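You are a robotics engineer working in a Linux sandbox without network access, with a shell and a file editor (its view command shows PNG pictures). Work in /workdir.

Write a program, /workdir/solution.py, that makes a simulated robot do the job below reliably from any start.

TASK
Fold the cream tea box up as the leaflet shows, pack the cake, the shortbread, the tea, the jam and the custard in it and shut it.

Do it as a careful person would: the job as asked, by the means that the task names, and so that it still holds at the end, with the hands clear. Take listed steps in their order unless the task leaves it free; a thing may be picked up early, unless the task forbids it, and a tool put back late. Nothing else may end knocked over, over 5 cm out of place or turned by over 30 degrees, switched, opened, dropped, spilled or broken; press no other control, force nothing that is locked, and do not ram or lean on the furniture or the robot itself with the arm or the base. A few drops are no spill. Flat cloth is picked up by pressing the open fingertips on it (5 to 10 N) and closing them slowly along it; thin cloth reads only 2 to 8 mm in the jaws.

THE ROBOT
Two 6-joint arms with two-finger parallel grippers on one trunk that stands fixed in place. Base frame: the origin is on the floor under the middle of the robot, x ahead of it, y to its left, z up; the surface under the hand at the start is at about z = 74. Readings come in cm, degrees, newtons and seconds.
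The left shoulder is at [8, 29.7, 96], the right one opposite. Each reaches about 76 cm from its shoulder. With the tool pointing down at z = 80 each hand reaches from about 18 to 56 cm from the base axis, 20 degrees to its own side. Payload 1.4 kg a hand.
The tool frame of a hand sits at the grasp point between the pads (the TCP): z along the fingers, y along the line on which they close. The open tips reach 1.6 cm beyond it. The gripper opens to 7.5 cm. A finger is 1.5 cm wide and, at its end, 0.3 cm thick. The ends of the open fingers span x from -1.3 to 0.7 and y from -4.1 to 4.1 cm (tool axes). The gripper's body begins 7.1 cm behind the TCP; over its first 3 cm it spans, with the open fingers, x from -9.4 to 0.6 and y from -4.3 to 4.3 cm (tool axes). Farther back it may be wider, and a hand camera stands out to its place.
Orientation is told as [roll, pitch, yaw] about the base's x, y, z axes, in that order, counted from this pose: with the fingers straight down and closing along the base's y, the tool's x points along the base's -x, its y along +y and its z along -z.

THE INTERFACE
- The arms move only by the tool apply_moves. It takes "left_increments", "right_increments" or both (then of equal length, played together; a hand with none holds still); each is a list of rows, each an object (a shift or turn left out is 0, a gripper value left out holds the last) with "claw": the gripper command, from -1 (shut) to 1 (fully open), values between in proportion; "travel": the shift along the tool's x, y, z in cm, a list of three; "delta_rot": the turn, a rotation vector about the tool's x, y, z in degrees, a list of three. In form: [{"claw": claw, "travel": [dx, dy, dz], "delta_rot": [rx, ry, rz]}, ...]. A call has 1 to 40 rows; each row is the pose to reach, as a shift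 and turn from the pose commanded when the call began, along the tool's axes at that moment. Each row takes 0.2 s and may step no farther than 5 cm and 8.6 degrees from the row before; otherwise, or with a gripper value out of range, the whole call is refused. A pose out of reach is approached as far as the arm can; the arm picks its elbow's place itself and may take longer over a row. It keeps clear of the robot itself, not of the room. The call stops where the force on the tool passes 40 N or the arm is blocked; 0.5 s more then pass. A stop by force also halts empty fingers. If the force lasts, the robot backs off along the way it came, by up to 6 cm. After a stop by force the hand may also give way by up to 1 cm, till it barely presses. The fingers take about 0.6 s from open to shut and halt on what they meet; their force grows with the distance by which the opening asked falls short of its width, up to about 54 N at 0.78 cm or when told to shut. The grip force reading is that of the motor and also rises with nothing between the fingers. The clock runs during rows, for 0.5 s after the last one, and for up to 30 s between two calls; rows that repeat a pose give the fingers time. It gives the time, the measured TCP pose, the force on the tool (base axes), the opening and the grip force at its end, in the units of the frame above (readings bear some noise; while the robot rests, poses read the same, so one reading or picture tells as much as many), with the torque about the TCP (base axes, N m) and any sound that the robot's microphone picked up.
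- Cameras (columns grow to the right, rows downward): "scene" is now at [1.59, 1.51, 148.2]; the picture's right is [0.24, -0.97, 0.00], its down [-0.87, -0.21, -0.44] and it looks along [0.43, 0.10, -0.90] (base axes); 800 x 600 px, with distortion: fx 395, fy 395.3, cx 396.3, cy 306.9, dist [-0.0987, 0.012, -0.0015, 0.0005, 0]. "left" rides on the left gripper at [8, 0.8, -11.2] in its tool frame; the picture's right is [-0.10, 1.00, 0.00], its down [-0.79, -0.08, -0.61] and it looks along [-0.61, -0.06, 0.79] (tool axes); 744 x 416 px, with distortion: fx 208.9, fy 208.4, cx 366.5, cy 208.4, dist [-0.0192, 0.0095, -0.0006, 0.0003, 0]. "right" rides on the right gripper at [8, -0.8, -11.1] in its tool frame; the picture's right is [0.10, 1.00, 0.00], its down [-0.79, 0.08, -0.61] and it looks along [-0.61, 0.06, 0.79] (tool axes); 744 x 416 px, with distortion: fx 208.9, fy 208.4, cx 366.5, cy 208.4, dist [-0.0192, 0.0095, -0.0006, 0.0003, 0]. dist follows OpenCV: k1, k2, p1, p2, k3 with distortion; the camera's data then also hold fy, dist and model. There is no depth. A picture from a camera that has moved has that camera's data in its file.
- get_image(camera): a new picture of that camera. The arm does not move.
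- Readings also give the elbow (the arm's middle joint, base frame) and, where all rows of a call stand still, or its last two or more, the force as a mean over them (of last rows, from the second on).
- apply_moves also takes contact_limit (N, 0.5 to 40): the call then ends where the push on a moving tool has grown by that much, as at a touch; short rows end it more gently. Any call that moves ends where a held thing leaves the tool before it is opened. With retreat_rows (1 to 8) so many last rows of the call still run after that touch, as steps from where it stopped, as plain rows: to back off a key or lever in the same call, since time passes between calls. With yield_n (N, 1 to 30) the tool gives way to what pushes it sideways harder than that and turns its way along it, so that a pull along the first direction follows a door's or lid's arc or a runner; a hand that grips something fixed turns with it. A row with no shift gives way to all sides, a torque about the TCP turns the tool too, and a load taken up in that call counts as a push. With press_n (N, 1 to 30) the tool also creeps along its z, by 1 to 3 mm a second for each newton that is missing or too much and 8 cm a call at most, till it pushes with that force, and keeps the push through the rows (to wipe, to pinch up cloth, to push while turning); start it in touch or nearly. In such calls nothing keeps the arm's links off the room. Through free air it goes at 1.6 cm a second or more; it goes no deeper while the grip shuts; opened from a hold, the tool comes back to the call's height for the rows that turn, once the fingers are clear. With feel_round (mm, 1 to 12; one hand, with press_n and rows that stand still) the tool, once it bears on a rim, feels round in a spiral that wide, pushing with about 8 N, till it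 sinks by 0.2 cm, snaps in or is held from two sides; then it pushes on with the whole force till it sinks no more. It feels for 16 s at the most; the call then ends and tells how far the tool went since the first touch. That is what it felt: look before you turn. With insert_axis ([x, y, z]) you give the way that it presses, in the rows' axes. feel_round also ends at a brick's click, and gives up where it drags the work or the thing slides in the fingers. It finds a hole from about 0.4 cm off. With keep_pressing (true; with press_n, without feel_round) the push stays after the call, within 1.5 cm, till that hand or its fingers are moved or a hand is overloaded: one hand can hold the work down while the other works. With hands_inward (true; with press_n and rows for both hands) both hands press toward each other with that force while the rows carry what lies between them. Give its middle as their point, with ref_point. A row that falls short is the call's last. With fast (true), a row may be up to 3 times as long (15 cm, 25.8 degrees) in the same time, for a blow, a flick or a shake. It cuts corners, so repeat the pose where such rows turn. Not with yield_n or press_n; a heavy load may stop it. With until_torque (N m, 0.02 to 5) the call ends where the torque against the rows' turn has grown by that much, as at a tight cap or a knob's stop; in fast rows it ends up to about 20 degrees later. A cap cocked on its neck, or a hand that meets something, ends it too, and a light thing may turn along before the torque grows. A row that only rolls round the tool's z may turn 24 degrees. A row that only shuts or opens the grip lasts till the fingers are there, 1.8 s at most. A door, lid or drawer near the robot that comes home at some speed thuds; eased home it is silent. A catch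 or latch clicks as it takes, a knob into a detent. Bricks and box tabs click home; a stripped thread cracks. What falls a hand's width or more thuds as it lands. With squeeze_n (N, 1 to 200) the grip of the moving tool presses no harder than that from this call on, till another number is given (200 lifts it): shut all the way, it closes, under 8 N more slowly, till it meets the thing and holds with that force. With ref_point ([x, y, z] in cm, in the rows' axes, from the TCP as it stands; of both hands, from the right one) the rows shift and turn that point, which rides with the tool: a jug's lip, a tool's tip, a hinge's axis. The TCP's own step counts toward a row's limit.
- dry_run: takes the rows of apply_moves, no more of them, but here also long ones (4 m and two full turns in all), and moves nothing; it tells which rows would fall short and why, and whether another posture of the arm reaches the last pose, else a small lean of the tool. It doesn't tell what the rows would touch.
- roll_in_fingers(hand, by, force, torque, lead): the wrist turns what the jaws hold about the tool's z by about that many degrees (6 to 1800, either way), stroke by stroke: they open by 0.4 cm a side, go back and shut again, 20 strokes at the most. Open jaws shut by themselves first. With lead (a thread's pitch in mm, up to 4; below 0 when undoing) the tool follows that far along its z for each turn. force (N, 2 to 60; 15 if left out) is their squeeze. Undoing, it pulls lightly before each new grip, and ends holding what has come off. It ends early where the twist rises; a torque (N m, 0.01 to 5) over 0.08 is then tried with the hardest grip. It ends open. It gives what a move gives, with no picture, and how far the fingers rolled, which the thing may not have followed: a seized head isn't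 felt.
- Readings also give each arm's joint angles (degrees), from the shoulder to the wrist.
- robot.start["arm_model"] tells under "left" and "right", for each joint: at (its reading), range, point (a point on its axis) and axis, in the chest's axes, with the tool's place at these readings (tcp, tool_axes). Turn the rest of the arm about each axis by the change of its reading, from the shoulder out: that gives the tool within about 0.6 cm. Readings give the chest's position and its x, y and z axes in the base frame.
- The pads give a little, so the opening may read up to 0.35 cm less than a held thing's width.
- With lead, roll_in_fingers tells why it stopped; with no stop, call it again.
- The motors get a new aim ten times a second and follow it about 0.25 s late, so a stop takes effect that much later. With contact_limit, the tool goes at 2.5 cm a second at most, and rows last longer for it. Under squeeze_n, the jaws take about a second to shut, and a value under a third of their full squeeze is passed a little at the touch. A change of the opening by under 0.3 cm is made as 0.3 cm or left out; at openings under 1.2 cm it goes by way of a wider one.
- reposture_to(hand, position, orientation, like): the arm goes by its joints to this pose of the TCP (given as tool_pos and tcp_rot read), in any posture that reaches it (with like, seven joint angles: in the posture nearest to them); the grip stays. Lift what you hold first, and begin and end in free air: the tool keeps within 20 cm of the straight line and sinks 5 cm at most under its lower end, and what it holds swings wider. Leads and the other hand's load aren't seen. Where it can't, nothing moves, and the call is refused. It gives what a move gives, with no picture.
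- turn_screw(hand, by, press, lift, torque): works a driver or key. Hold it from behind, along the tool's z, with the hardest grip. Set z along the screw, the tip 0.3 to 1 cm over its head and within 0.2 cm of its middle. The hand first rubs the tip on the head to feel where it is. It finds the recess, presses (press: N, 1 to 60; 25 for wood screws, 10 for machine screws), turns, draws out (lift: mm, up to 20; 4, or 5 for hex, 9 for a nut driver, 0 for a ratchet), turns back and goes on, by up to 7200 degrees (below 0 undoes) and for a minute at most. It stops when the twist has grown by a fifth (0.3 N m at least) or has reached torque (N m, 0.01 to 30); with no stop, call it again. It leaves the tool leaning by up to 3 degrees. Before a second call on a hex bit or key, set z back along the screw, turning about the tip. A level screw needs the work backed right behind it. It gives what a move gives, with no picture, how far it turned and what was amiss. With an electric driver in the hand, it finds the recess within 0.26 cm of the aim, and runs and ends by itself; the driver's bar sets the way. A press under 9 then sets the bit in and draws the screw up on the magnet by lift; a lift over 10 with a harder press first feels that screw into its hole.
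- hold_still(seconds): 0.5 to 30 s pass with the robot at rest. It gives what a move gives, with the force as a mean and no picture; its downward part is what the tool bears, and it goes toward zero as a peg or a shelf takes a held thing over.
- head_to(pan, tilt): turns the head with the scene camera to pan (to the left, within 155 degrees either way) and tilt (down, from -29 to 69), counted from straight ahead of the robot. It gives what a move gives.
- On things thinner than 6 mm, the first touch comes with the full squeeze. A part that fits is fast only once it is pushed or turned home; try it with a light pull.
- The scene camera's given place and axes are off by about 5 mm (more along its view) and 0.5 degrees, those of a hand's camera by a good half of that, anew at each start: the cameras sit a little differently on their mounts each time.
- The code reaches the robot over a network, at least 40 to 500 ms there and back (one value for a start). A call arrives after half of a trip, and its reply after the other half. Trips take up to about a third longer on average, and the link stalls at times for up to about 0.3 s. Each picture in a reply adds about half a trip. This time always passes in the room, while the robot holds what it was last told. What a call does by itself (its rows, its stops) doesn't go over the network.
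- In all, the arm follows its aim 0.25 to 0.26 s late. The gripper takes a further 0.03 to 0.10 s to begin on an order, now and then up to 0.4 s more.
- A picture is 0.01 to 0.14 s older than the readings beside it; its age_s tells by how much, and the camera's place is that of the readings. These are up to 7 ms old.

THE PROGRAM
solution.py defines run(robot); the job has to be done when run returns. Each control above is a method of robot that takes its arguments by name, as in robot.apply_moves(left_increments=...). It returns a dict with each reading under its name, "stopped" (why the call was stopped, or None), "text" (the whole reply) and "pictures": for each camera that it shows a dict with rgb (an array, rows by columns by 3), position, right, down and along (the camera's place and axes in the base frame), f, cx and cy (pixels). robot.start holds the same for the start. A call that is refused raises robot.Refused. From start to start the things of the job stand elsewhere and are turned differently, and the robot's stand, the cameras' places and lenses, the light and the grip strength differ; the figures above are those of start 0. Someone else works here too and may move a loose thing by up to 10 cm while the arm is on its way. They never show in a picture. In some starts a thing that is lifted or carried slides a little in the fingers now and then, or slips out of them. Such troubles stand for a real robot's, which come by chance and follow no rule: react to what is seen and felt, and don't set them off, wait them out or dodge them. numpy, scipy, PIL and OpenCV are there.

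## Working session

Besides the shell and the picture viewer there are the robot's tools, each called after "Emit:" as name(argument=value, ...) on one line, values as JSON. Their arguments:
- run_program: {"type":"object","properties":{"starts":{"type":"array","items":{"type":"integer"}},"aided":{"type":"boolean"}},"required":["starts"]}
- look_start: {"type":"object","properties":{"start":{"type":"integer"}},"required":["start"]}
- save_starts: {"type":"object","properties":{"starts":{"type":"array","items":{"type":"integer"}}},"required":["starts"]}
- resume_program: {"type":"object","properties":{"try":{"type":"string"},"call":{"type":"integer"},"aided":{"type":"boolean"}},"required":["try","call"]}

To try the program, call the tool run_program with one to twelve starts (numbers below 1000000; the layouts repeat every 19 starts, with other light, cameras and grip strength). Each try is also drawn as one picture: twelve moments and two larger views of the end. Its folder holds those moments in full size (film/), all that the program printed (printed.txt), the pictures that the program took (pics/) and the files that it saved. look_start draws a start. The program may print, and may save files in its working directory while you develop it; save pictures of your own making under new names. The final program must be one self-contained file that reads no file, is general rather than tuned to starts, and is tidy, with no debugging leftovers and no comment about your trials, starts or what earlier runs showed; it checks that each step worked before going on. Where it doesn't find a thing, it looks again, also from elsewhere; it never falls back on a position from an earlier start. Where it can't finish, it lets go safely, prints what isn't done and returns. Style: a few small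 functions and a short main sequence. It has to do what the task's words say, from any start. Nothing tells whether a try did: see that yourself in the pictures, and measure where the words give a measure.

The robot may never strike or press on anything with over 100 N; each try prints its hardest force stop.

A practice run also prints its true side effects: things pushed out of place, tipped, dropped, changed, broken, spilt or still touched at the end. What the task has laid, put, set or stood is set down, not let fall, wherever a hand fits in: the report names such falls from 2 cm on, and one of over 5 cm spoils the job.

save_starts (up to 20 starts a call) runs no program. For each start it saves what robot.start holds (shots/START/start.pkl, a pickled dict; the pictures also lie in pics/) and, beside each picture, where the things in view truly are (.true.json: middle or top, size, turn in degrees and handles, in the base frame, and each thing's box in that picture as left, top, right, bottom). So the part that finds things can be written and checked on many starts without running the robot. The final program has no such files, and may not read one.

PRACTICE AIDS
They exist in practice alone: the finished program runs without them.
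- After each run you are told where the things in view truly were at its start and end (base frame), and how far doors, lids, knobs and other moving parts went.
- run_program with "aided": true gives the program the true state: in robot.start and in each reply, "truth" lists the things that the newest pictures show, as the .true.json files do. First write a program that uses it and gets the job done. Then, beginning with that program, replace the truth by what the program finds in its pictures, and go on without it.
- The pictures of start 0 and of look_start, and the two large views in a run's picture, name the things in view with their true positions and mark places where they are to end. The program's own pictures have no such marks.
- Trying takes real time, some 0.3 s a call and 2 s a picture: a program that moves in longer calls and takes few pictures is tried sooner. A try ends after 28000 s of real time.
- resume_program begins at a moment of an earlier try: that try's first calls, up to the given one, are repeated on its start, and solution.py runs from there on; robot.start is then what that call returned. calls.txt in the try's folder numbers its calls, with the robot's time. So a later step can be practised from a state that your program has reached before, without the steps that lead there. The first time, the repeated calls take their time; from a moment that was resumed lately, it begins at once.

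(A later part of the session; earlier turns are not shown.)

```bash
cd /workdir && cat src/c_move.py
```

```text
# ---------------------------------------------------------------- motion

OPEN, TIP, DOWN = 7.5, np.array([0, 0, 1.6]), -Z_AXIS


class Way(NamedTuple):
    """A waypoint: the tool's point `on` is to be at `point`, and to push with `force` there."""
    point: np.ndarray
    axes: np.ndarray
    opening: float = 0
    on: np.ndarray = TIP
    force: np.ndarray = np.zeros(3)

    def tcp(self):
        return self.point - self.axes @ self.on

    def shifted(self, shift):
        return self._replace(point=self.point + shift)

    def pressing(self, newtons):
        return self._replace(force=-newtons * Z_AXIS)


class Hand:
    """Turns waypoints into rows, allowing for the joints' errors, friction and softness."""
    STIFFNESS = np.array([8000, 8000, 8000, 1800, 1600, 1600])
    FRICTION = np.radians([0.28, 1.05, 0.75, 0.7, 0.65, 0.62])

    def __init__(self, belief, side):
        self.belief, self.side, self.chain = belief, side, belief.chains[side]
        self.opening, self.sag, self.trim = OPEN, np.zeros(6), np.zeros(6)
        self.restart()

    def restart(self):
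        """Goes on from the measured pose, which the robot now takes as the commanded one."""
        self.sent = self.reading('tool_pos'), tool_axes(self.reading('tcp_rot'))
        self.aim = self.command = self.belief.joints[self.side]
        self.drag, self.torque = np.zeros(6), np.zeros(6)

    def reading(self, name):
        return np.array(self.belief.readings[f'{self.side}_{name}'])

    def where(self, on=TIP):
        tcp, tool = self.belief.arm(self.side)[:2]
        return tcp + tool @ on

    def outward(self, point):
        return unit((point - self.chain.points[0]) * [1, 1, 0])

    def aimed(self):
        """The waypoint at which the hand is meant to be now."""
        tcp, tool = self.chain.forward(self.aim + self.belief.joint_error(self.side))[:2]
        return Way(tcp + tool @ TIP, tool, self.opening)

    def solve(self, way, near=None):
        """The joint readings for a waypoint, or None where it is out of reach."""
        error = self.belief.joint_error(self.side)
        seed = self.chain.guess(way.tcp(), way.axes) if near is None else near + error
        q, miss = self.chain.inverse(way.tcp(), way.axes, seed, error)
        return q - error if miss < 0.3 else None

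    def leaned(self, way):
        """A waypoint with the fingers leaning away from the shoulder by as much as the arm's reach demands."""
        out = self.outward(way.point)
        for lean in np.arange(0, 56, 2):
            leaning = way._replace(axes=spin(np.cross(DOWN, out), lean) @ way.axes)
            if self.solve(leaning.shifted(1.5 * out)) is not None:
                return leaning
        raise GiveUp(f'the {self.side} hand cannot reach {way.point.round()}')

    def step(self, q, torque, opening, pace):
        """Rows that take the arm to the joint readings q, loaded with a torque."""
        self.drag = np.clip(self.drag + (q - self.aim) / 0.003, -1, 1)
        command = q + self.sag + self.trim + self.drag * self.FRICTION + torque / self.STIFFNESS
        command = np.clip(command, self.chain.low, self.chain.high)
        for count in itertools.count(1):
            shares = np.linspace(0, 1, count + 1)
            poses = [self.chain.forward(self.command + k * (command - self.command))[:2] for k in shares]
            if all(np.linalg.norm(b[0] - a[0]) < pace and np.trace(a[1].T @ b[1]) > 1 + 2 * np.cos(0.14)
                   for a, b in zip(poses, poses[1:])):
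                break
        rows = [(*pose, self.opening + k * (opening - self.opening)) for pose, k in zip(poses[1:], shares[1:])]
        self.aim, self.command, self.torque, self.opening = q, command, torque, opening
        return rows

    def rows(self, ways, pace=2.5):
        """Rows along straight lines through waypoints, each of about `pace` cm at the most."""
        rows = []
        for way in map(self.leaned, ways):
            now, torque = self.aimed(), self.torque
            start, swing = now.tcp() + now.axes @ way.on, rotvec_of(now.axes.T @ way.axes)
            count = int(max(np.linalg.norm(way.point - start) / pace, np.linalg.norm(swing) / 0.1,
                            abs(way.opening - now.opening) / 1.5)) + 1
            for k in np.arange(1, count + 1) / count:
                between = way._replace(point=start + k * (way.point - start), axes=now.axes @ turn(swing * k))
                q = self.solve(between, self.aim)
                if q is None:
                    raise GiveUp(f'the {self.side} hand cannot reach {way.point.round()}')
                joints, axes = self.chain.forward(q + self.belief.joint_error(self.side))[2:]
                load = (np.cross(between.point - joints, way.force) * axes).sum(1)
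                rows += self.step(q, torque + k * (load - torque), now.opening + k * (way.opening - now.opening), 4.5)
        return rows

    def raised(self, way, height):
        """A waypoint lifted to a height over the table, and drawn in as far as the reach demands."""
        high = way.pressing(0).shifted(Z_AXIS * max(0, TABLE + height - way.point[2]))
        for pull in range(20):
            if self.solve(high.shifted((1.5 - pull) * self.outward(way.point))) is not None:
                return high.shifted(-pull * self.outward(way.point))
        raise GiveUp(f'the {self.side} hand cannot reach {way.point.round()}')

    def travel(self, way, height):
        """Rows that rise to a height, swing across and come down to a waypoint."""
        self.trim, way = np.zeros(6), self.leaned(way)
        rows = self.rows([self.raised(self.aimed(), height)], 3.5)
        return rows + self.step(self.solve(self.raised(way, height)), np.zeros(6), way.opening, 4.5) + self.rows([way])

    def correct(self):
        """Lets the next rows take out what the hand is off its aim. Returns by how many cm it is off."""
        off, joints = np.linalg.norm(self.aimed().point - self.where()), self.belief.joints[self.side]
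        error = self.aim - joints
        self.trim = np.clip(self.trim + error * np.where(error * self.drag > 0, 0.9, 0.4), -0.03, 0.03)
        self.aim = joints
        return off

    def increments(self, rows):
        pos, rot = self.sent
        return [{'claw': float(np.clip(2 * opening / OPEN - 1, -1, 1)), 'travel': (rot.T @ (p - pos)).tolist(),
                 'delta_rot': np.degrees(rotvec_of(rot.T @ r)).tolist()} for p, r, opening in rows]


class Rig:
    """The robot with both hands and all that is known of the scene."""

    def __init__(self, robot):
        self.robot, self.belief = robot, Belief(robot.start)
        self.left, self.right = Hand(self.belief, 'left'), Hand(self.belief, 'right')

    def play(self, plans, **options):
        """Plays each hand's rows together. False if the robot stopped early."""
        length = max(map(len, plans.values()))
        plans = {hand: rows + rows[-1:] * (length - len(rows)) for hand, rows in plans.items()}
        for first in range(0, length, 40):
            part = {hand: rows[first:first + 40] for hand, rows in plans.items()}
            reply = self.robot.apply_moves(**{hand.side + '_increments': hand.increments(rows)
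                                              for hand, rows in part.items()}, **options)
            self.belief.note(reply)
            for hand, rows in part.items():
                hand.sent = rows[-1][:2]
            if reply['stopped'] or 'out of reach' in reply['text']:
                self.left.restart()
                self.right.restart()
                return False
        return True

    def move(self, hand, ways, pace=2.5, rest=0, **options):
        rows = hand.rows(ways, pace)
        return self.play({hand: rows + rows[-1:] * rest}, **options)

    def go(self, hand, way, height=9):
        """Travels through free air, and learns there how far the joints sag."""
        self.play({hand: hand.travel(way, height)})
        hand.sag += 0.25 * np.clip(hand.aim - self.belief.joints[hand.side], -0.02, 0.02)

    def settle(self, hand, way, within=0.25):
        """Brings the hand to a waypoint nearby, correcting until it is there."""
        for _ in range(4):
            if np.linalg.norm(way.point - hand.where(way.on)) < within:
                break
            hand.correct()
            self.move(hand, [way], 1)

    def trace(self, hand, ways, each=2, pace=1.5):
        """Follows waypoints closely, correcting after every few."""
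        for first in range(0, len(ways), each):
            hand.correct()
            self.move(hand, ways[first:first + each], pace)

    def wait(self, seconds):
        for left in np.arange(seconds, 0.4, -30):
            self.belief.note(self.robot.hold_still(seconds=float(min(left, 30))))

    def picture(self, name):
        return self.belief.view(name, self.robot.get_image(camera=name)['pictures'][name])

    def spot(self, x, y, z=0):
        """A point given in the box's frame."""
        origin, axes = self.belief.box()
        return origin + axes @ [x, y, z]
```

```bash
cd /workdir && cat src/e_fold.py && cat src/dev.py && cat build.py && cat ex/e9.py
```

```text
# ---------------------------------------------------------------- folding

def press(rig, hand, way, newtons=20, height=9):
    """Sets the fingertips on the card and leaves them pressing."""
    rig.go(hand, way.shifted(1.2 * Z_AXIS), height)
    rig.settle(hand, way.shifted(1.2 * Z_AXIS))
    rig.move(hand, [way] + [way.pressing(newtons * k) for k in (0.25, 0.5, 0.75, 1)], 1)


def release(rig, hand, height=8):
    rig.move(hand, [hand.aimed(), hand.raised(hand.aimed(), height)])


def hold(rig, hand, x, y, roll=0, opening=0):
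    """Pins the card to the table."""
    axes = rig.belief.box()[1]
    way = leaning(hand, rig.spot(x, y, CARD), -axes[:, 0], opening)
    press(rig, hand, way._replace(axes=spin(axes[:, 0], roll) @ way.axes))


class Crease:
    """A level crease of a flat panel, with waypoints in the plane across it: `out` from the crease, and up."""

    def __init__(self, rig, name, along, camera):
        _, point, out, outline = BLANK.PANELS[name]
        axes = rig.belief.box()[1]
        self.length = np.sort((np.array(outline) - point) @ out)[-1]
        if name == 'inner':
            self.length -= 0.3
        self.origin = rig.spot(*np.add(point, along), CARD / 2)
        self.out, self.camera = axes @ [*out, 0], axes @ camera
        self.outer = np.sign(frame(DOWN, self.camera)[:, 1] @ self.out)

    def way(self, place, gap, finger, roll=0, force=(0, 0)):
        """Puts a fingertip (1 the outer, -1 the inner) at a place, with the hand rolled inward."""
        axes = frame(self.out * np.sin(roll) + DOWN * np.cos(roll), self.camera)
        return Way(self.origin + place[0] * self.out + place[1] * Z_AXIS, axes, gap,
                   np.array([0, self.outer * finger * gap / 2, 1.6]), force[0] * self.out + force[1] * Z_AXIS)


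def pry(rig, hand, crease, back=1.0):
    """Lifts a flat panel's edge off the table: one finger presses behind the crease, the other catches the edge."""
    span, push = back + crease.length, (0, -20)
    wide = min(OPEN, span + 1.3)
    astride = crease.way((wide / 2 - 0.7 - back, 0), wide, -1 / wide, -0.04, push)
    press(rig, hand, astride.pressing(0), height=7)
    for roll, rest in ((0.63, 0.2), (0.63, 0.4)):
        gap = span - 0.4
        rig.move(hand, [crease.way((gap / 2 - 0.5 - back, 0), gap, -1 / gap, -0.04, push)], 1, 2, squeeze_n=200)
        while hand.reading('gripper_force') < 10 and gap > span - 1.4:
            gap -= 0.31
            rig.move(hand, [hand.aimed()._replace(opening=gap).pressing(20)], 1, 1)
        tips(rig, hand, 'shut')
        width = float(hand.reading('opening'))
        rig.move(hand, [crease.way((-back, CARD / 2), width, -1, angle, push)._replace(opening=gap)
                        for angle in np.linspace(0.03, roll, 9)], 1.5)
        tips(rig, hand, 'rolled')
        rig.move(hand, [crease.way((-back, CARD / 2), wide, -1, roll, push), astride], 1.5, 1)
        span = back + crease.length * np.cos(rest)
    release(rig, hand)


def crease_over(rig, hand, crease, start, end, seconds=0):
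    """Pushes a raised panel over with the outer finger: first by its edge, then by its face."""
    length, radius = crease.length, crease.length - 1.4
    edge = length * np.array([np.cos(start), np.sin(start)])
    low = np.clip(edge[1] - 1.8, 0.2, radius)
    above = crease.way((edge[0] + 1.2, edge[1] + 1), OPEN, 1)
    rig.go(hand, above, 7)
    rig.settle(hand, above)
    rig.trace(hand, [crease.way((edge[0] + 1.2, low), OPEN, 1)])
    tips(rig, hand, 'ready')
    ways = [crease.way((edge[0], low), OPEN, 1), crease.way((edge[0], low), OPEN, 1, force=(-4, 0))]
    for angle in np.arange(start + 0.15, 1.3, 0.15):
        ways.append(crease.way((length * np.cos(angle), min(low + length * np.sin(angle) - edge[1], radius)), 5, 1, force=(-4, 2)))
    rig.move(hand, ways, 0.7)
    tips(rig, hand, 'edge')

    def face(a, off=0.2, push=4):
        normal = np.array([np.sin(a), -np.cos(a)])
        return crease.way(radius * np.array([np.cos(a), np.sin(a)]) + off * normal, 3, 1, force=-push * normal)

    rig.trace(hand, [face(a, push=3) for a in np.radians([90, 100, 110])], 1)
    tips(rig, hand, 'face')
    rig.trace(hand, [face(a) for a in np.linspace(np.radians(122), end, 6)])
    tips(rig, hand, 'face')
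    rig.wait(seconds)
    rig.move(hand, [face(a, 0.4, 0) for a in np.linspace(end, 1.6, 5)] + [crease.way((1.5, radius + 1), 3, 1), crease.way((1.5, 7), 3, 1)])
    tips(rig, hand, 'off')


def fold_ear(rig, hand, s, t, seconds=0):
    """Swings an ear in with the outer finger, then pinches it against its side. s and t are the signs of its X and Y."""
    box = rig.belief.box()[1]
    axes = frame(DOWN * np.cos(0.58) - t * box[:, 1] * np.sin(0.58), t * box[:, 1])
    outer = np.sign(axes[:, 1] @ box[:, 0]) * s

    def way(inward, ahead, gap, finger, z=1.6, force=(0, 0)):
        """Puts a finger's leading edge so far inward of the ear's crease, and ahead of it along the unfolded ear."""
        return Way(rig.spot(s * (9.65 - inward), t * (7.82 + ahead), z), axes, gap,
                   np.array([-0.6, outer * finger * gap / 2, 1.6]), box @ [-s * force[0], t * force[1], 0])

    def arc(degrees, radius, gap, finger):
        a = np.radians(degrees)
        inward, ahead = radius * np.sin(a) - 0.15 * np.cos(a), radius * np.cos(a) + 0.5 * np.sin(a)
        return way(inward, ahead, gap or inward + np.interp(degrees, (120, 135), (3.3, 0.25)), finger, force=(np.cos(a), -np.sin(a)))

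    above = way(-2.6, 4.7, 5, 1, 6.5)
    rig.go(hand, above, 8)
    rig.settle(hand, above)
    rig.trace(hand, [way(-2.6, 4.7, 5, 1)])
    tips(rig, hand, 'ready')
    for group in ((0, 15, 30), (45, 60, 75), (90, 100, 110)):
        rig.trace(hand, [arc(a, 4.7, 4, 1) for a in group], 3)
        tips(rig, hand, 'ear')
    rig.move(hand, [arc(75, 4.7, 4, 1), arc(50, 4.9, 4, 1), way(3, 6, 4, 1), way(1.8, 6, 5.1, -1)])
    tips(rig, hand, 'swap')
    for group in ((40, 70, 90), (105, 120), (135, 150, 165)):
        rig.trace(hand, [arc(a, np.interp(a, (70, 135), (2.8, 4.2)), None, -1) for a in group], 3)
        tips(rig, hand, 'pinch')
    rig.wait(seconds)
    rig.move(hand, [arc(a, 4.2, None, -1).pressing(0) for a in (150, 130, 110, 90, 65)] + [way(3.8, 3.5, 7, -1, 7.5)])
    tips(rig, hand, 'off')


def scoop_front(rig, hand):
    """Scoops the front up with the outer finger and bends it over the ears."""
    crease = Crease(rig, 'front', (0, 0), -X_AXIS)
    above = crease.way((12.3, 2), OPEN, 1, -0.7)
    rig.go(hand, above, 8)
    rig.settle(hand, above)
    rig.trace(hand, [crease.way((12.3, 0.25), OPEN, 1, -0.7), crease.way((11.9, -0.4), OPEN, 1, -0.7)], 1)
    tips(rig, hand, 'ready')
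    rig.move(hand, [crease.way((9.2, -0.4), OPEN, 1, -0.7)], 1)
    tips(rig, hand, 'under')
    rig.move(hand, [crease.way(9 * np.array([np.cos(a), np.sin(a)]), OPEN - 2 * a, 1, -0.7 + 0.2 * a)
                    for a in np.radians([10, 20, 30, 45, 60, 75, 85])], 1.5)
    tips(rig, hand, 'up')
    arc = [crease.way((0.8 - 4.2 * np.sin(a), 5.4 + 4 * np.cos(a)), 4.5, 1, -0.4) for a in np.radians([25, 45, 65, 85])]
    rig.trace(hand, arc)
    tips(rig, hand, 'over')
    rig.wait(3)
    rig.move(hand, arc[::-1] + [crease.way((4, 9), 4.5, 1, -0.4), crease.way((6, 12), 4.5, 1, -0.4)])
    tips(rig, hand, 'off')


def roll_front(rig, hand):
    """Rolls the inner wall over the ears with the inner finger, and pinches it till its tabs click."""
    crease = Crease(rig, 'front', (0, 0), -X_AXIS)
    above = crease.way((7.5, 11.5), 6, -1)
    rig.go(hand, above, 12)
    rig.settle(hand, above)
    rig.trace(hand, [crease.way(place, 6, -1) for place in ((7, 7.6), (4, 7.6), (1.5, 8.3), (0, 8.6))])
    tips(rig, hand, 'behind')
    for a in np.radians([25, 45, 65, 90]):
        rig.trace(hand, [crease.way((0.5 - 3.8 * np.sin(a), 5.4 + 3.5 * np.cos(a)), 6, -1, 0, (0, -2 * np.sin(a)))])
        tips(rig, hand, 'over')
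    for a in np.radians([15, 35, 55, 70]):
        place = np.array([-0.5 - 3.0 * np.cos(a), 5.4 - 3.2 * np.sin(a)])
        rig.trace(hand, [crease.way(place, np.interp(a, (0.6, 1.22), (2.2, 1.0)) - place[0], -1, 0, (0, -2))])
        tips(rig, hand, 'down')
    rig.move(hand, [crease.way((-0.35, 2.0), 0.5, 0)], 1, 3, squeeze_n=25)
    tips(rig, hand, 'pinch')
    rig.move(hand, [crease.way((-0.35, 2.0), 4, 0)], 1, 2)
    tips(rig, hand, 'let go')


# ---- development helpers
import pickle, base64, zlib, time
np.set_printoptions(suppress=True, precision=1, linewidth=190)
TRUTH, SHOTS, CALLS, SHOW_BELIEF = {}, [], [0], False
class Spy:
    def __init__(s, robot, calls=0):
        s.r, s.start = robot, robot.start; CALLS[0] = calls; s.eat(robot.start)
    def eat(s, r):
        for t in r.get('truth', []) or []: TRUTH[t['name'].replace('cream tea box ', '')] = {**t, 'call': CALLS[0]}
    def __getattr__(s, name):
        f = getattr(s.r, name)
        if not callable(f) or name == 'Refused': return f
        def g(**kw):
            r = f(**kw); CALLS[0] += 1; s.eat(r)
            if name not in ('get_image', 'dry_run'):
                ex = [l for l in r['text'].split('\n') if l and not l.startswith(('left_', 'right_', 'chest', 'head', 'clock', 'left joints allow', 'right joints allow', 'stops so far'))]
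                if ex: print('   !!', CALLS[0], ex)
            return r
        return g
TN = {'front': 'front wall', 'top': 'wall top', 'inner': 'inner wall', 'back': 'back wall', 'flap': 'lid flap', 'left wing': 'left lid wing', 'right wing': 'right lid wing'}
def tang(name):
    t = TRUTH.get(TN.get(name, name)) or TRUTH.get(name); return None if t is None else t['now']
def tpose():
    b = TRUTH['cream tea box']; return np.array([*b['centre'][:2], np.radians(b['yaw'] % 360 - 180)])
def state(rig, tag=''):
    b = rig.belief
    if 'cream tea box' not in TRUTH:
        print(tag, '| call', CALLS[0], b.x[:3] * [1, 1, 57.3], {n: round(b.angle(n)) for n in BLANK.NAMES[1:] if abs(b.angle(n)) > 1}); return
    ab = lambda k: ''.join(w[0] for w in k.split()).upper() if ' ' in k else k
    print(tag, '|', CALLS[0], tpose() * [1, 1, 57.3], 'err', (b.x[:3] - tpose()) * [1, 1, 57.3], 'tilt', TRUTH['cream tea box']['tilt'],
          ' '.join(f'{ab(n)}:{tang(n):.0f}' + ('' if (TRUTH.get(TN.get(n, n)) or TRUTH[n]).get('call') == CALLS[0] else '?') + (f'/{b.angle(n):.0f}' if SHOW_BELIEF else '') for n in BLANK.NAMES[1:] if tang(n) is not None and (abs(tang(n)) > 1 or abs(b.angle(n)) > 1)))
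def cheat(rig, *names):
    b = rig.belief; want = tpose() + rig.offset; b.x[:2] = want[:2]
    if abs(b.x[2] - want[2]) > .012: b.x[2] = want[2]
    for n in names or BLANK.NAMES[1:]:
        if tang(n) is not None: b.expect(n, tang(n), 1)
def tips(rig, hand, tag=''):
    o, B = rig.belief.box(); w = float(hand.reading('opening')); a = hand.aimed()
    print(tag, hand.side[0], 'aim', (a.point - o) @ B, 'tips', *[(hand.where([0, k * w / 2, 1.6]) - o) @ B for k in ((1, -1) if w > .5 else (0,))], 'F', hand.reading('wrist_force') @ B, 'w', w, hand.reading('gripper_force'), end=' '); state(rig)
def frozen(rig):
    rig.belief.readings = {k: v for k, v in rig.belief.readings.items() if k not in ('pictures', 'text', 'truth')}
    robot, rig.robot = rig.robot, None
    def plain(o):
        if isinstance(o, (Rig, Hand, Belief, Chain)): return ('obj', type(o).__name__, id(o), {k: plain(v) for k, v in o.__dict__.items()})
        if isinstance(o, dict): return {k: plain(v) for k, v in o.items()}
        if isinstance(o, tuple) and hasattr(o, '_fields'): return ('nt', type(o).__name__, [plain(v) for v in o])
        return o
    d = pickle.dumps((plain(rig), CALLS[0], TRUTH)); rig.robot = robot; return d
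def thaw(data):
    seen = {}
    def rich(o):
        if isinstance(o, tuple) and len(o) == 4 and isinstance(o[0], str) and o[0] == 'obj':
            if o[2] not in seen:
                seen[o[2]] = x = object.__new__(globals()[o[1]]); x.__dict__.update({k: rich(v) for k, v in o[3].items()})
            return seen[o[2]]
        if isinstance(o, tuple) and len(o) == 3 and isinstance(o[0], str) and o[0] == 'nt': return globals()[o[1]](*[rich(v) for v in o[2]])
        if isinstance(o, dict): return {k: rich(v) for k, v in o.items()}
        return o
    p, calls, truth = pickle.loads(data); return rich(p), calls, truth
def mark(rig, name):
    open(f'mark_{name}.pkl', 'wb').write(frozen(rig)); state(rig, '=== MARK ' + name)
def begin(robot):
    if 'SAVED' not in globals(): return Rig(Spy(robot))
    rig, calls, truth = thaw(zlib.decompress(base64.b64decode(SAVED))); TRUTH.update(truth); rig.robot = Spy(robot, calls)
    if not hasattr(rig, 'offset'): rig.offset = (rig.belief.x[:3] - tpose()) * [1, 1, 0]; print('offset', rig.offset)
    return rig
_picture = Rig.picture
def picture(rig, name):
    pic = rig.robot.get_image(camera=name)['pictures'][name]
    ok, jpg = cv2.imencode('.png', pic['rgb'])
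    open(f'shot_{CALLS[0]:04d}_{name}.pkl', 'wb').write(pickle.dumps((name, {**pic, 'rgb': jpg}, frozen(rig))))
    return rig.belief.view(name, pic)
Rig.picture = picture
def load_shot(f):
    name, pic, fr = pickle.load(open(f, 'rb')); pic['rgb'] = cv2.imdecode(pic['rgb'], 1); rig, calls, truth = thaw(fr)
    TRUTH.clear(); TRUTH.update(truth); CALLS[0] = calls; return rig, name, pic
_play = Rig.play
def play(rig, plans, **options):
    before = {h: (h.aim, h.command, h.drag, h.torque, h.sag + h.trim, rig.belief.joints[h.side]) for h in plans}
    ok = _play(rig, plans, **options)
    with open('track.log', 'a') as f:
        for h in plans: print(CALLS[0], int(h.side == 'right'), int(ok), len(plans[h]), *np.concatenate(before[h]).round(5), *rig.belief.joints[h.side].round(5), *h.reading('wrist_force'), *h.reading('moment'), file=f)
    return ok
Rig.play = play
"""build.py EXPERIMENT [RUN MARK]: writes solution.py (and m.py)"""
import sys,glob,base64,zlib,pickle
core=''.join(open(f).read() for f in sorted(glob.glob('src/[a-z]_*.py')))
dev=open('src/dev.py').read()
open('m.py','w').write(core+dev+open('src/dbg.py').read())
if len(sys.argv)>1:
    out=core+dev
    if len(sys.argv)>2:
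        d=glob.glob(f'runs/{int(sys.argv[2]):03d}_*')[0];data=open(f'{d}/mark_{sys.argv[3]}.pkl','rb').read()
        out+=f"SAVED={base64.b64encode(zlib.compress(data))!r}\n";print('resume',d,'call',pickle.loads(data)[1])
    open('solution.py','w').write(out+open(f'ex/{sys.argv[1]}.py').read())
def T(rig): return f"{tang('front'):.1f} {tang('top'):.1f} {tang('inner'):.1f}"
def run(robot):
    rig = begin(robot); L, R = rig.left, rig.right
    here = L.aimed()._replace(point=L.where() + 2.4 * Z_AXIS)
    L.aim = rig.belief.joints['left']
    rig.move(L, [here._replace(opening=2.5)], 1); tips(rig, L, 'up ' + T(rig))
    rig.move(L, [here._replace(opening=0)], 1, 6, squeeze_n=7); tips(rig, L, f'pinch ' + T(rig))
    for push in (12, 20, 26, 32):
        rig.move(L, [here._replace(opening=0).pressing(push)], 1, 6); tips(rig, L, f'push {push} ' + T(rig))
    rig.move(L, [L.aimed()._replace(opening=2.5, point=L.where())], 1, 8); tips(rig, L, 'let go ' + T(rig))
    mark(rig, 'pinch')
```

```bash
cd /workdir && cat src/b_see.py && cat src/d_prep.py && cat ex/e1.py ex/e6.py ex/e10.py ex/e8.py ex/e11.py && cat pr.sh
```

```text
# ---------------------------------------------------------------- cameras

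class Camera:
    """A picture with its camera's lens and place."""

    def __init__(self, picture):
        self.rgb = picture['rgb']
        self.smooth = cv2.GaussianBlur(self.rgb.astype(np.float32), (0, 0), 0.6) + 4
        self.lens = np.array([[picture['f'], 0, picture['cx']], [0, picture['fy'], picture['cy']], [0, 0, 1]])
        self.dist = np.array(picture['dist'], float)
        self.eye = np.array(picture['position'], float)
        self.rot = Rotation.from_matrix(np.c_[picture['right'], picture['down'], picture['along']]).as_matrix()

    def project(self, points):
        """Pixels of points; those far outside the view get -1000."""
        local = (points - self.eye) @ self.rot
        x, y = (local[..., k] / np.maximum(local[..., 2], 0.01) for k in (0, 1))
        (k1, k2, p1, p2, _), r2 = self.dist, x * x + y * y
        gain = 1 + k1 * r2 + k2 * r2 * r2
        uv = np.stack([x * gain + 2 * p1 * x * y + p2 * (r2 + 2 * x * x),
                       y * gain + 2 * p2 * x * y + p1 * (r2 + 2 * y * y)], -1)
        uv = uv * np.diag(self.lens)[:2] + self.lens[:2, 2]
        return np.where((r2 < 1.5 * (self.lens[0, 2] ** 2 + self.lens[1, 2] ** 2) / self.lens[0, 0] ** 2)[..., None],
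                        uv, -1000)

    def rays(self, uv):
        flat = cv2.undistortPoints(np.asarray(uv, float).reshape(-1, 1, 2), self.lens, self.dist)[:, 0]
        return unit(np.c_[flat, np.ones(len(flat))]) @ self.rot.T

    def sample(self, image, uv, outside=0):
        uv = uv.astype(np.float32)
        return cv2.remap(image, uv[..., 0], uv[..., 1], cv2.INTER_LINEAR, borderValue=(outside,) * 3)

    def outline(self, corners):
        """The convex hull in the picture of the part of a convex body that is in view."""
        middle = corners.mean(0)
        points = np.vstack([corners + (other - corners) * k for other in (middle, corners[::-1]) for k in (0, .25, .5)])
        uv = self.project(points)
        uv = uv[uv[:, 0] > -999]
        return cv2.convexHull(np.int32(uv)) if len(uv) > 2 else None


def window_mean(values, low, high):
    """Along axis 1, for each index, the mean of the values from low to high after it."""
    sums = np.cumsum(values, 1)
    index = np.arange(values.shape[1])
    last = values.shape[1] - 1
    return (sums[:, np.clip(index + high, 0, last)] - sums[:, np.clip(index + low - 1, 0, last)]) / (high - low + 1)


class Edges:
    """The box's edges as one camera should see them, and where they are found in its picture."""
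    OUTLINE, FOLD, LINE = range(3)

    def __init__(self, camera, free, placed):
        self.camera, self.free = camera, free
        rots, shifts = placed[:2]
        rot = rots[BLANK.panel]
        points = np.einsum('nij,nj->ni', rot, BLANK.point) + shifts[BLANK.panel]
        tangent, normal = np.einsum('nij,nj->ni', rot, BLANK.tangent), rot[:, :, 2]
        sight, distance = unit(points - camera.eye), np.linalg.norm(points - camera.eye, axis=1)
        across = unit(np.cross(sight, tangent))
        aside = across * (3 * distance / camera.lens[0, 0] + 0.1)[:, None]
        (left, left_far), (right, right_far), (_, far) = (
            BLANK.cast(rots, shifts, camera.eye, unit(points + k * aside - camera.eye)) for k in (-1, 1, 0))
        flip = (right == BLANK.panel) & (left != BLANK.panel) | (left < 0)
        across[flip] *= -1
        inside, outside = np.where(flip, right, left), np.where(flip, left, right)
        bend = np.abs((rots[inside, :, 2] * rots[outside, :, 2]).sum(1))
        facing = -(sight * normal).sum(1)
        self.kind = np.where(BLANK.is_line, self.LINE, np.where(outside < 0, self.OUTLINE, self.FOLD))
        good = np.choose(self.kind, [inside >= 0, bend < 0.85, (outside >= 0) & (bend > 0.97) & (facing > 0.3)])
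        good &= (far > distance - 0.5) & (np.minimum(left_far, right_far) > distance - 2.5)
        face = np.choose(self.kind, [np.sign((across * normal).sum(1)), np.sign(facing), np.sign(facing)])
        points = points + normal * face[:, None] * CARD / 2
        uv = camera.project(points)
        along = camera.project(points + 0.01 * tangent) - uv
        good &= (camera.sample(free, uv[None])[0] > 0.99) & (np.linalg.norm(along, axis=1) > 0.01)
        self.kind, self.panel, self.points, self.uv = self.kind[good], BLANK.panel[good], points[good], uv[good]
        self.along = along[good] * 100
        self.normal = unit(self.along[:, ::-1] * [1, -1])
        slopes = np.stack([((camera.project(self.points + 0.01 * axis) - self.uv) * self.normal).sum(1) * 100
                           for axis in np.eye(3)], 1)
        sign = np.sign((slopes * across[good]).sum(1))[:, None]
        self.normal, self.slopes = self.normal * sign, slopes * sign
        self.scale = np.linalg.norm(np.cross(self.slopes, normal[good]), axis=1)

    def scores(self, reach):
        """Offsets across each edge in pixels, and how well the picture shows that edge there."""
        offsets = np.arange(-reach - 7, reach + 7.1, 0.5)
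        uv = self.uv[:, None] + offsets[None, :, None] * self.normal[:, None]
        colour = sum(self.camera.sample(self.camera.smooth, uv + k * self.along[:, None], 1)
                     for k in (-0.2, 0, 0.2)) / 3
        free = self.camera.sample(self.free, uv)
        light, tint = colour[..., 2], np.log(colour[..., 0] / colour[..., 2])
        before, after = window_mean(light, -4, -1), window_mean(light, 1, 4)
        step = (before - after) / np.maximum(window_mean(light, -8, 8), 5)
        wood = window_mean(tint, 2, 6) - window_mean(tint, -6, -2)
        outline = step * np.clip(wood / 0.2, 0.15, 1) / 0.25
        valleys = []
        for half in (2, 4):
            core = np.maximum(window_mean(light, -half // 2, half // 2), 5)
            sides = np.stack([window_mean(light, -3 * half, -2 * half), window_mean(light, 2 * half, 3 * half)])
            valleys.append((0.7 * sides.min(0) + 0.3 * sides.max(0)) / core - 1)
        line = np.where(self.scale[:, None] > 9, valleys[1], valleys[0]) / 0.03
        score = np.choose(self.kind[:, None], [outline, np.abs(step) / 0.08, line])
        score[window_mean(free, -6, 6) < 0.99] = 0
        return offsets[14:-14], score[:, 14:-14]

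    def search(self, reach):
        """For each edge its offset in pixels, found within its own reach, and the trust in that."""
        offsets, score = self.scores(int(reach.max()) + 1)
        peak = (score >= np.roll(score, 1, 1)) & (score >= np.roll(score, -1, 1))
        peak &= np.abs(offsets) <= reach[:, None]
        merit = peak * np.minimum(score, 3 + 0.05 * score) * np.exp(-(offsets / reach[:, None]) ** 2)
        rows, best = np.arange(len(score)), np.clip(merit.argmax(1), 1, len(offsets) - 2)
        low, mid, high = (score[rows, best + k] for k in (-1, 0, 1))
        found = offsets[best] + 0.25 * np.clip((high - low) / np.maximum(2 * mid - low - high, 1e-6), -1, 1)
        trust = np.clip(mid - 0.6, 0, 1) * peak[rows, best] * np.choose(self.kind, [1, 0.25, 0.4])
        return found, trust * ((self.kind == self.OUTLINE) | (reach < 12))


# ---------------------------------------------------------------- what is known of the scene

class Belief:
    """A Kalman filter over the box's place, its creases, the cameras' mounts and the joints' errors."""
    POSE, ANGLES, HEAD = slice(0, 3), slice(3, 17), slice(17, 23)
    MOUNT = {'left': slice(23, 29), 'right': slice(29, 35)}
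    OFFSET = {'left': slice(35, 41), 'right': slice(41, 47)}
    PLAY = {'left': slice(47, 53), 'right': slice(53, 59)}
    PLAY_SPREAD = np.radians([0.15, 0.15, 0.2, 0.4, 0.4, 0.4])

    def __init__(self, start):
        self.chains = {side: Chain(start, side) for side in ('left', 'right')}
        self.x = np.zeros(59)
        spread = np.r_[20, 20, 1, [0.003] * 14, 0.5, 0.5, 0.8, [0.009] * 3, [0.3, 0.3, 0.5, .005, .005, .005] * 2,
                       np.radians([1.2, 1.2, 1.5, 2.5, 2.5, 2] * 2), self.PLAY_SPREAD, self.PLAY_SPREAD]
        self.cov = np.diag(spread ** 2)
        self.readings, self.joints = start, {}
        self.note(start)

    def note(self, reply):
        """Takes in new readings. What was known of a joint's play fades as that joint turns."""
        self.readings = reply
        for side in self.chains:
            q = np.radians(reply[side + '_joint angles'])[Chain.JOINTS]
            keep = np.exp(-np.linalg.norm(q - self.joints.get(side, q)) / 0.6)
            part, self.joints[side] = self.PLAY[side], q
            self.x[part] *= keep
            self.cov[part] *= keep
            self.cov[:, part] *= keep
            self.cov[part, part] += np.diag(self.PLAY_SPREAD ** 2 * (1 - keep ** 2))

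    def loosen(self, index, spread):
        index = np.arange(len(self.x))[index]
        self.cov[index, index] += np.square(spread)

    def joint_error(self, side):
        return self.x[self.OFFSET[side]] + self.x[self.PLAY[side]]

    def arm(self, side):
        return self.chains[side].forward(self.joints[side] + self.joint_error(side))

    def placed(self):
        return BLANK.place(self.x[self.POSE], self.x[self.ANGLES])

    def box(self):
        """The box frame's origin and axes."""
        return np.array([self.x[0], self.x[1], TABLE]), turn(Z_AXIS * self.x[2])

    def angle(self, name):
        return np.degrees(self.x[2 + BLANK.NAMES.index(name)])

    def expect(self, name, degrees, spread):
        k = 2 + BLANK.NAMES.index(name)
        self.x[k], self.cov[k], self.cov[:, k] = np.radians(degrees), 0, 0
        self.cov[k, k] = np.radians(spread) ** 2

    def view(self, name, picture):
        """The camera of a picture, put where it is believed to be, with a mask of what the arms leave free."""
        camera = Camera(picture)
        camera.name, camera.told = name, (camera.eye, camera.rot)
        if name != 'scene':
            tcp, tool = np.array(self.readings[name + '_tool_pos']), tool_axes(self.readings[name + '_tcp_rot'])
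            camera.told = tool.T @ (camera.eye - tcp), tool.T @ camera.rot
        self.seat(camera)
        covered = np.zeros(camera.rgb.shape[:2], np.uint8)
        for side in self.chains:
            tcp, tool, joints, _ = self.arm(side)
            parts = [part @ tool.T + tcp for part in hand_shape(self.readings[side + '_opening'])]
            if side == name:
                parts.pop()
            else:
                ball = 4.6 * unit(block(*[(-1, 1)] * 3))
                ball = np.vstack([ball, 4.6 * np.eye(3), -4.6 * np.eye(3)]) * 1.2
                parts += [np.vstack([joints[a] + ball, joints[b] + ball]) for a, b in ((1, 2), (2, 3), (3, 4), (4, 5))]
            for hull in map(camera.outline, parts):
                if hull is not None:
                    cv2.fillConvexPoly(covered, hull, 1)
        camera.free = 1 - cv2.dilate(covered, np.ones((5, 5), np.uint8)).astype(np.float32)
        return camera

    def seat(self, camera):
        eye, rot = camera.told
        mount = self.x[self.HEAD if camera.name == 'scene' else self.MOUNT[camera.name]]
        camera.eye, camera.rot = eye + rot @ mount[:3], rot @ turn(mount[3:])
        if camera.name != 'scene':
            tcp, tool = self.arm(camera.name)[:2]
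            camera.eye, camera.rot = tcp + tool @ camera.eye, tool @ camera.rot

    def camera_jacobian(self, camera, points, slopes):
        """How fixed points' places in the picture (along the slopes) change with the state."""
        jac = np.zeros((len(points), len(self.x)))
        mount = self.HEAD if camera.name == 'scene' else self.MOUNT[camera.name]
        jac[:, mount] = -np.c_[slopes @ camera.rot, np.cross(points - camera.eye, slopes) @ camera.rot]
        if camera.name != 'scene':
            _, _, joints, axes = self.arm(camera.name)
            about = -(np.cross(points[:, None] - joints, slopes[:, None]) * axes).sum(2)
            jac[:, self.OFFSET[camera.name]] = jac[:, self.PLAY[camera.name]] = about
        return jac

    def edge_jacobian(self, edges, placed):
        jac = self.camera_jacobian(edges.camera, edges.points, edges.slopes)
        about = (np.cross(edges.points[:, None] - placed[2], edges.slopes[:, None]) * placed[3]).sum(2)
        jac[:, :2], jac[:, 2:17] = edges.slopes[:, :2], about * BLANK.moved_by[edges.panel]
        return jac

    def fit(self, cameras):
        """Fits the state to pictures. Returns the share of the box's outline that was found."""
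        prior, information, cov = self.x.copy(), np.linalg.inv(self.cov), self.cov
        for shrink in (1, 0.8, 0.5, 0.3, 0.15, 0.07, 0):
            placed, rows = self.placed(), []
            for camera in cameras:
                self.seat(camera)
                edges = Edges(camera, camera.free, placed)
                if len(edges.kind):
                    jac = self.edge_jacobian(edges, placed)
                    reach = 3 + shrink * np.minimum(2.5 * np.sqrt(((jac @ self.cov) * jac).sum(1)), 40)
                    rows.append((jac, reach, *edges.search(reach), edges.kind))
            if not rows:
                return 0
            jac, reach, found, trust, kind = (np.concatenate(part) for part in zip(*rows))
            step = np.zeros(len(prior))
            for width in (2, 1, 0.5, 0.3, 0.2, 0.2):
                weight = trust / (1 + ((found - jac @ step) / (width * reach + 0.3)) ** 2) ** 2 / 1.2 ** 2
                cov = np.linalg.inv(information + jac.T @ (jac * weight[:, None]))
                step = cov @ (jac.T @ (weight * found) - information @ (self.x - prior))
            self.x += step
        self.cov = (cov + cov.T) / 2
        for camera in cameras:
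            self.seat(camera)
        hit = (trust > 0.3) & (np.abs(found - jac @ step) < 1.5)
        return hit[kind == Edges.OUTLINE].mean() if (kind == Edges.OUTLINE).any() else 0

    def fit_fingertips(self, camera):
        """Fits a hand camera's mount to where it sees its own open fingertips against the card."""
        tcp, tool = self.arm(camera.name)[:2]
        for sign in (1, -1):
            self.seat(camera)
            point = tcp + tool @ (FINGERTIP_MARK * [1, sign, 1])
            uv = camera.project(point)
            seen = fingertip_pixel(camera, uv)
            if seen is None:
                continue
            slopes = np.stack([camera.project(point + 0.01 * axis) - uv for axis in np.eye(3)], 1) * 100
            jac = self.camera_jacobian(camera, np.array([point, point]), slopes)
            jac[:, self.OFFSET[camera.name]] = jac[:, self.PLAY[camera.name]] = 0
            gain = self.cov @ jac.T @ np.linalg.inv(jac @ self.cov @ jac.T + 0.6 ** 2 * np.eye(2))
            self.x += gain @ (seen - uv)
            self.cov = self.cov - gain @ jac @ self.cov


FINGERTIP_MARK = np.array([0.45, 3.93, 1.35])


def fingertip_pixel(camera, near):
    """The middle of the last 20 square pixels of a dark fingertip, if it stands against an even, light ground."""
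    u, v = np.round(near).astype(int)
    patch = camera.smooth[v - 18:v + 19, u - 20:u + 21, 1]
    dark, ground = np.percentile(patch, 3), np.median(patch[:20])
    if np.percentile(patch[:6], 5) < max(2 * dark, 0.8 * ground):
        return None
    cover = np.clip(((ground - patch) / (ground - dark) - 0.3) / 0.4, 0, 1)
    blobs = cv2.connectedComponents((cover > 0).astype(np.uint8))[1]
    cover *= blobs == blobs[-1, patch[-1].argmin()]
    area = cover.sum(1)
    cover *= np.clip((20 - np.cumsum(area) + area) / np.maximum(area, 1e-6), 0, 1)[:, None]
    rows, columns = np.mgrid[v - 18:v + 19, u - 20:u + 21]
    return np.array([(cover * columns).sum(), (cover * rows).sum()]) / cover.sum()


def table_map(camera, image, cell, height=TABLE + CARD):
    """A picture redrawn from above: rows run along the base's x from 0, columns along its y from -70."""
    x, y = np.mgrid[0:90:cell, -70:70:cell]
    return camera.sample(image, camera.project(np.stack([x, y, np.full(x.shape, height)], -1)))


def find_blank(camera):
    """The flat blank's place and turn, and how well it matches (up to 1)."""
    cell = 0.5
    colour, free = table_map(camera, camera.smooth, cell) + 1, table_map(camera, camera.free, cell)
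    tint, light = np.log(colour[..., 0] / colour[..., 2]), np.log(colour[..., 2])
    brown = np.percentile(tint[free > 0.5], 88)
    dark = np.median(light[(tint > brown - 0.15) & (free > 0.5)])
    wood, card = tint > brown - 0.3, (tint < brown - 0.4) & (light > dark + 0.6)
    evidence = np.pad((card * 1.0 - wood) * free, 72).astype(np.float32)
    offsets, best = np.stack(np.mgrid[-72:73, -72:73], -1) * cell, (0, None)
    for degrees in range(-180, 180, 3):
        shape = (BLANK.label_at(offsets @ spin(Z_AXIS, degrees)[:2, :2]) >= 0).astype(np.uint8)
        rim, core = (op(shape, np.ones((7, 7), np.uint8)) for op in (cv2.dilate, cv2.erode))
        pattern = (2.0 * shape - rim - 0.8 * core).astype(np.float32)
        match = cv2.matchTemplate(evidence, pattern, cv2.TM_CCORR) / np.abs(pattern).sum()
        row, column = np.unravel_index(match.argmax(), match.shape)
        if match.max() > best[0]:
            best = match.max(), np.array([row * cell, column * cell - 70, np.radians(degrees)])
    return best[::-1]


# ---------------------------------------------------------------- getting ready

PARK = {'left': Way(np.array([25, 45, 98]), frame(DOWN, -X_AXIS), OPEN),
        'right': Way(np.array([22, -48, 98]), frame(DOWN, -X_AXIS), OPEN)}


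def resync(rig, hand):
    """Gives a hand in free air a pose outright, so that the rows count from a pose that is known."""
    position, orientation = hand.reading('tool_pos') + Z_AXIS, hand.reading('tcp_rot')
    rig.belief.note(rig.robot.reposture_to(hand=hand.side, position=position.tolist(), orientation=orientation.tolist()))
    hand.restart()
    hand.sent = position, tool_axes(orientation)


def park(rig, *hands):
    rig.play({hand: hand.travel(PARK[hand.side], 18) for hand in hands})


def leaning(hand, point, camera=None, opening=0):
    """A waypoint with the fingers as nearly upright as the arm's reach allows, and the camera toward a given side."""
    return hand.leaned(Way(point, frame(DOWN, -hand.outward(point) if camera is None else camera), opening))


def find_box(rig):
    """Parks the arms and finds the blank with the head camera."""
    for hand in (rig.left, rig.right):
        resync(rig, hand)
    park(rig, rig.left, rig.right)
    camera = rig.picture('scene')
    pose, match = find_blank(camera)
    rig.belief.x[Belief.POSE] = pose
    rig.belief.cov[Belief.POSE, Belief.POSE] = np.diag([1.2, 1.2, 0.04]) ** 2
    print('scene', match, rig.belief.fit([camera]))


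def calibrate(rig, hand, views):
    """Learns an arm's errors from its camera's pictures of the flat blank."""
    for x, y, z, heading in views:
        point = rig.spot(x, y, z)
        rig.go(hand, leaning(hand, point, spin(Z_AXIS, heading) @ -hand.outward(point), OPEN), z)
        camera = rig.picture(hand.side)
        print('view', rig.belief.fit([camera]), np.degrees(rig.belief.joint_error(hand.side)), rig.belief.x[:3])
def run(robot):
    rig = begin(robot)
    find_box(rig); state(rig)
    calibrate(rig, rig.right, [(0, -6, 12, 0), (2, -14, 5, 70), (-3, -22, 5, -70), (6, -4, 4, 0), (-3, 4, 4, 70), (0, 0, 4, -60)])
    park(rig, rig.right); state(rig)
    calibrate(rig, rig.left, [(0, 12, 12, 0), (-4, 8, 5, 70), (5, 12, 5, -70), (-6, 0, 4, 0)])
    park(rig, rig.left)
    rig.belief.fit([rig.picture('scene')])
    mark(rig, 'cal')
def run(robot):
    rig = begin(robot); L, R = rig.left, rig.right
    for h in (L, R):
        h.sag, h.trim = np.zeros(6), np.zeros(6); resync(rig, h)
    for name in ('left side', 'right side'):
        pry(rig, R, Crease(rig, name, (0, -2), -Y_AXIS)); cheat(rig); state(rig, name)
    pry(rig, R, Crease(rig, 'inner', (-2.3, 0), -X_AXIS), 1.3); cheat(rig); state(rig, 'inner')
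    rig.go(R, leaning(R, rig.spot(0, -12, 8), -Y_AXIS, OPEN), 8)
    mark(rig, 'pried')
    hold(rig, L, -2.5, 11, -20)
    for name in ('left side', 'right side'):
        crease_over(rig, R, Crease(rig, name, (0, -4.5), -Y_AXIS), np.radians(max(15, tang(name))), np.radians(172)); cheat(rig)
    mark(rig, 'sides')
    for s in (1, -1):
        fold_ear(rig, R, s, -1, 155); cheat(rig)
    release(rig, L, 9)
    rig.go(L, leaning(L, rig.spot(0, 16, 9), -X_AXIS), 9)
    hold(rig, R, -2.5, -4.5, 27)
    for s in (1, -1):
        fold_ear(rig, L, s, 1, 155); cheat(rig)
    mark(rig, 'ears')
    roll_front(rig, L)
    mark(rig, 'pinch')
def run(robot):
    rig = begin(robot); L, R = rig.left, rig.right
    hold(rig, L, -2.5, 11, -20)
    for name, secs in (('left side', 30), ('right side', 120)):
        t = time.time()
        crease_over(rig, R, Crease(rig, name, (0, -4.5), -Y_AXIS), np.radians(max(15, tang(name))), np.radians(160), secs); cheat(rig)
        print('real', time.time() - t)
    rig.move(R, [R.aimed().shifted(-8 * Y_AXIS + Z_AXIS)])
    mark(rig, 'sides')
    for k in range(4):
        rig.wait(30); rig.move(R, [R.aimed()]); state(rig, 'wait')
def run(robot):
    rig = begin(robot); L, R = rig.left, rig.right
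    fold_ear(rig, R, 1, -1, 3); cheat(rig)
    fold_ear(rig, R, -1, -1, 3); cheat(rig)
    release(rig, L, 9)
    rig.go(L, leaning(L, rig.spot(0, 16, 9), -X_AXIS), 9)
    hold(rig, R, -2.5, -4.5, 27)
    for s in (1, -1):
        fold_ear(rig, L, s, 1, 1); cheat(rig)
    mark(rig, 'ears')
    roll_front(rig, L)
    mark(rig, 'pinch')
def run(robot):
    rig = begin(robot); L, R = rig.left, rig.right
    cheat(rig)
    release(rig, R, 9)
    crease = Crease(rig, 'front', (0, 0), -X_AXIS)
    rig.move(L, [crease.way((-0.35, 7.5), 4, 0)], squeeze_n=200)
    press(rig, L, crease.way((-0.45, 5.4), 0, 0), 18, 7); tips(rig, L, 'top')
    rig.move(L, [crease.way((-0.45, 7.5), 0, 0)]); tips(rig, L, 'top off')
    rig.go(R, leaning(R, rig.spot(4, -24, 8), -Y_AXIS, OPEN), 9)
    hold(rig, L, -2.5, -4.5, -25); tips(rig, L, 'hold'); cheat(rig)
    mark(rig, 'locked')
    for name in ('left wing', 'right wing'):
        pry(rig, R, Crease(rig, name, (0, -22.8), -Y_AXIS)); cheat(rig); state(rig, name)
        crease_over(rig, R, Crease(rig, name, (0, -22.8), -Y_AXIS), np.radians(max(15, tang(name))), np.radians(160), 2); cheat(rig)
    pry(rig, R, Crease(rig, 'flap', (-2, 0), -X_AXIS)); cheat(rig); state(rig, 'flap')
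    crease_over(rig, R, Crease(rig, 'flap', (-2, 0), -X_AXIS), np.radians(max(15, tang('flap'))), np.radians(170), 2); cheat(rig)
    mark(rig, 'flap')
#!/bin/bash
d=$(ls -d runs/0* runs/[1-9]* 2>/dev/null | tail -1); [ -n "$1" ] && d=$(ls -d runs/$(printf %03d $1)_*)
sed 's/ err \[[^]]*\]//; s/ tilt 0//; s/  */ /g; s/\[ /[/g' $d/printed.txt | cut -c1-260
```

```bash
cd /workdir && ls runs/043_start9 runs/043_start9/film && ./pr.sh 43 | tail -20
```

```text
runs/043_start9:
calls.txt
film
film.png
mark_pinch.pkl
printed.txt
solution.py
track.log

runs/043_start9/film:
00_494s.png
01_494s.png
02_494s.png
03_494s.png
04_494s.png
05_494s.png
06_512s.png
07_512s.png
08_512s.png
09_512s.png
10_512s.png
11_512s.png
up 89.8 69.6 108.7 l aim [-0.4 8.5 3. ] tips [-1. 10.3 3. ] [-1. 7.8 2.9] F [5.9 -4.6 -1.3] w 2.48 0.1 | 202 [37.9 -9.4 -4. ] front:90 top:70 inner:109 LS:88? LFE:90 LBE:94 RS:89 RFE:90 RBE:95
pinch 89.8 69.6 107.4 l aim [-0.4 8.5 3. ] tips [-1.4 9.8 2.8] [-1.4 8.7 2.8] F [3.8 -2.9 -0.2] w 1.06 6.5 | 203 [37.9 -9.1 -4. ] front:90 top:70 inner:107 LS:88? LFE:90 LBE:94 RS:89 RFE:90 RBE:94
push 12 89.8 69.7 107.4 l aim [-0.4 8.5 3. ] tips [-1.3 9.8 2.6] [-1.4 8.7 2.5] F [2.5 -4.4 8.1] w 1.06 6.5 | 204 [37.9 -9.1 -4. ] front:90 top:70 inner:107 LS:88? LFE:90 LBE:94 RS:89 RFE:90 RBE:94
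push 20 89.8 69.8 107.5 l aim [-0.4 8.5 3. ] tips [-1.4 9.9 2. ] [-1.4 8.8 2. ] F [1.9 -1.1 11.4] w 1.06 7.6 | 205 [37.9 -9.1 -4. ] front:90 top:70 inner:108 LS:88? LFE:90 LBE:94 RS:89 RFE:90 RBE:94
 !! 206 ['stopped in row 5 (left hand): the force on the tool passed its limit at 40 N (the readings are from after the stop); the commanded pose is now the measured one']
push 26 90.4 75.7 104.6 l aim [-2. 9.7 -0. ] tips [-2. 10.1 -0. ] [-2. 9.2 -0.1] F [-0.9 1.5 1.2] w 0.9 19.5 | 206 [37.9 -8.7 -3. ] front:90 top:76 inner:105 LS:88? LFE:90 LBE:94 RS:89 RFE:90 RBE:94
push 32 90.4 75.7 104.6 l aim [-0.4 8.5 3. ] tips [-2.1 10.1 -0.3] [-2.1 9.2 -0.3] F [2.2 -2. 15.2] w 0.9 20.0 | 207 [37.9 -8.7 -3. ] front:90 top:76 inner:105 LS:88? LFE:90 LBE:94 RS:89 RFE:90 RBE:94
let go 89.7 76.1 104.1 l aim [-2.1 9.7 -0.3] tips [-2. 11.4 0. ] [-2. 8.9 -0. ] F [6.5 -3.1 0.2] w 2.51 0.2 | 208 [37.8 -8.7 -3. ] front:90 top:76 inner:104 LS:88? LFE:90 LBE:94 RS:89? RFE:90 RBE:94
=== MARK pinch | 208 [37.8 -8.7 -3. ] front:90 top:76 inner:104 LS:88? LFE:90 LBE:94 RS:89? RFE:90 RBE:94
```

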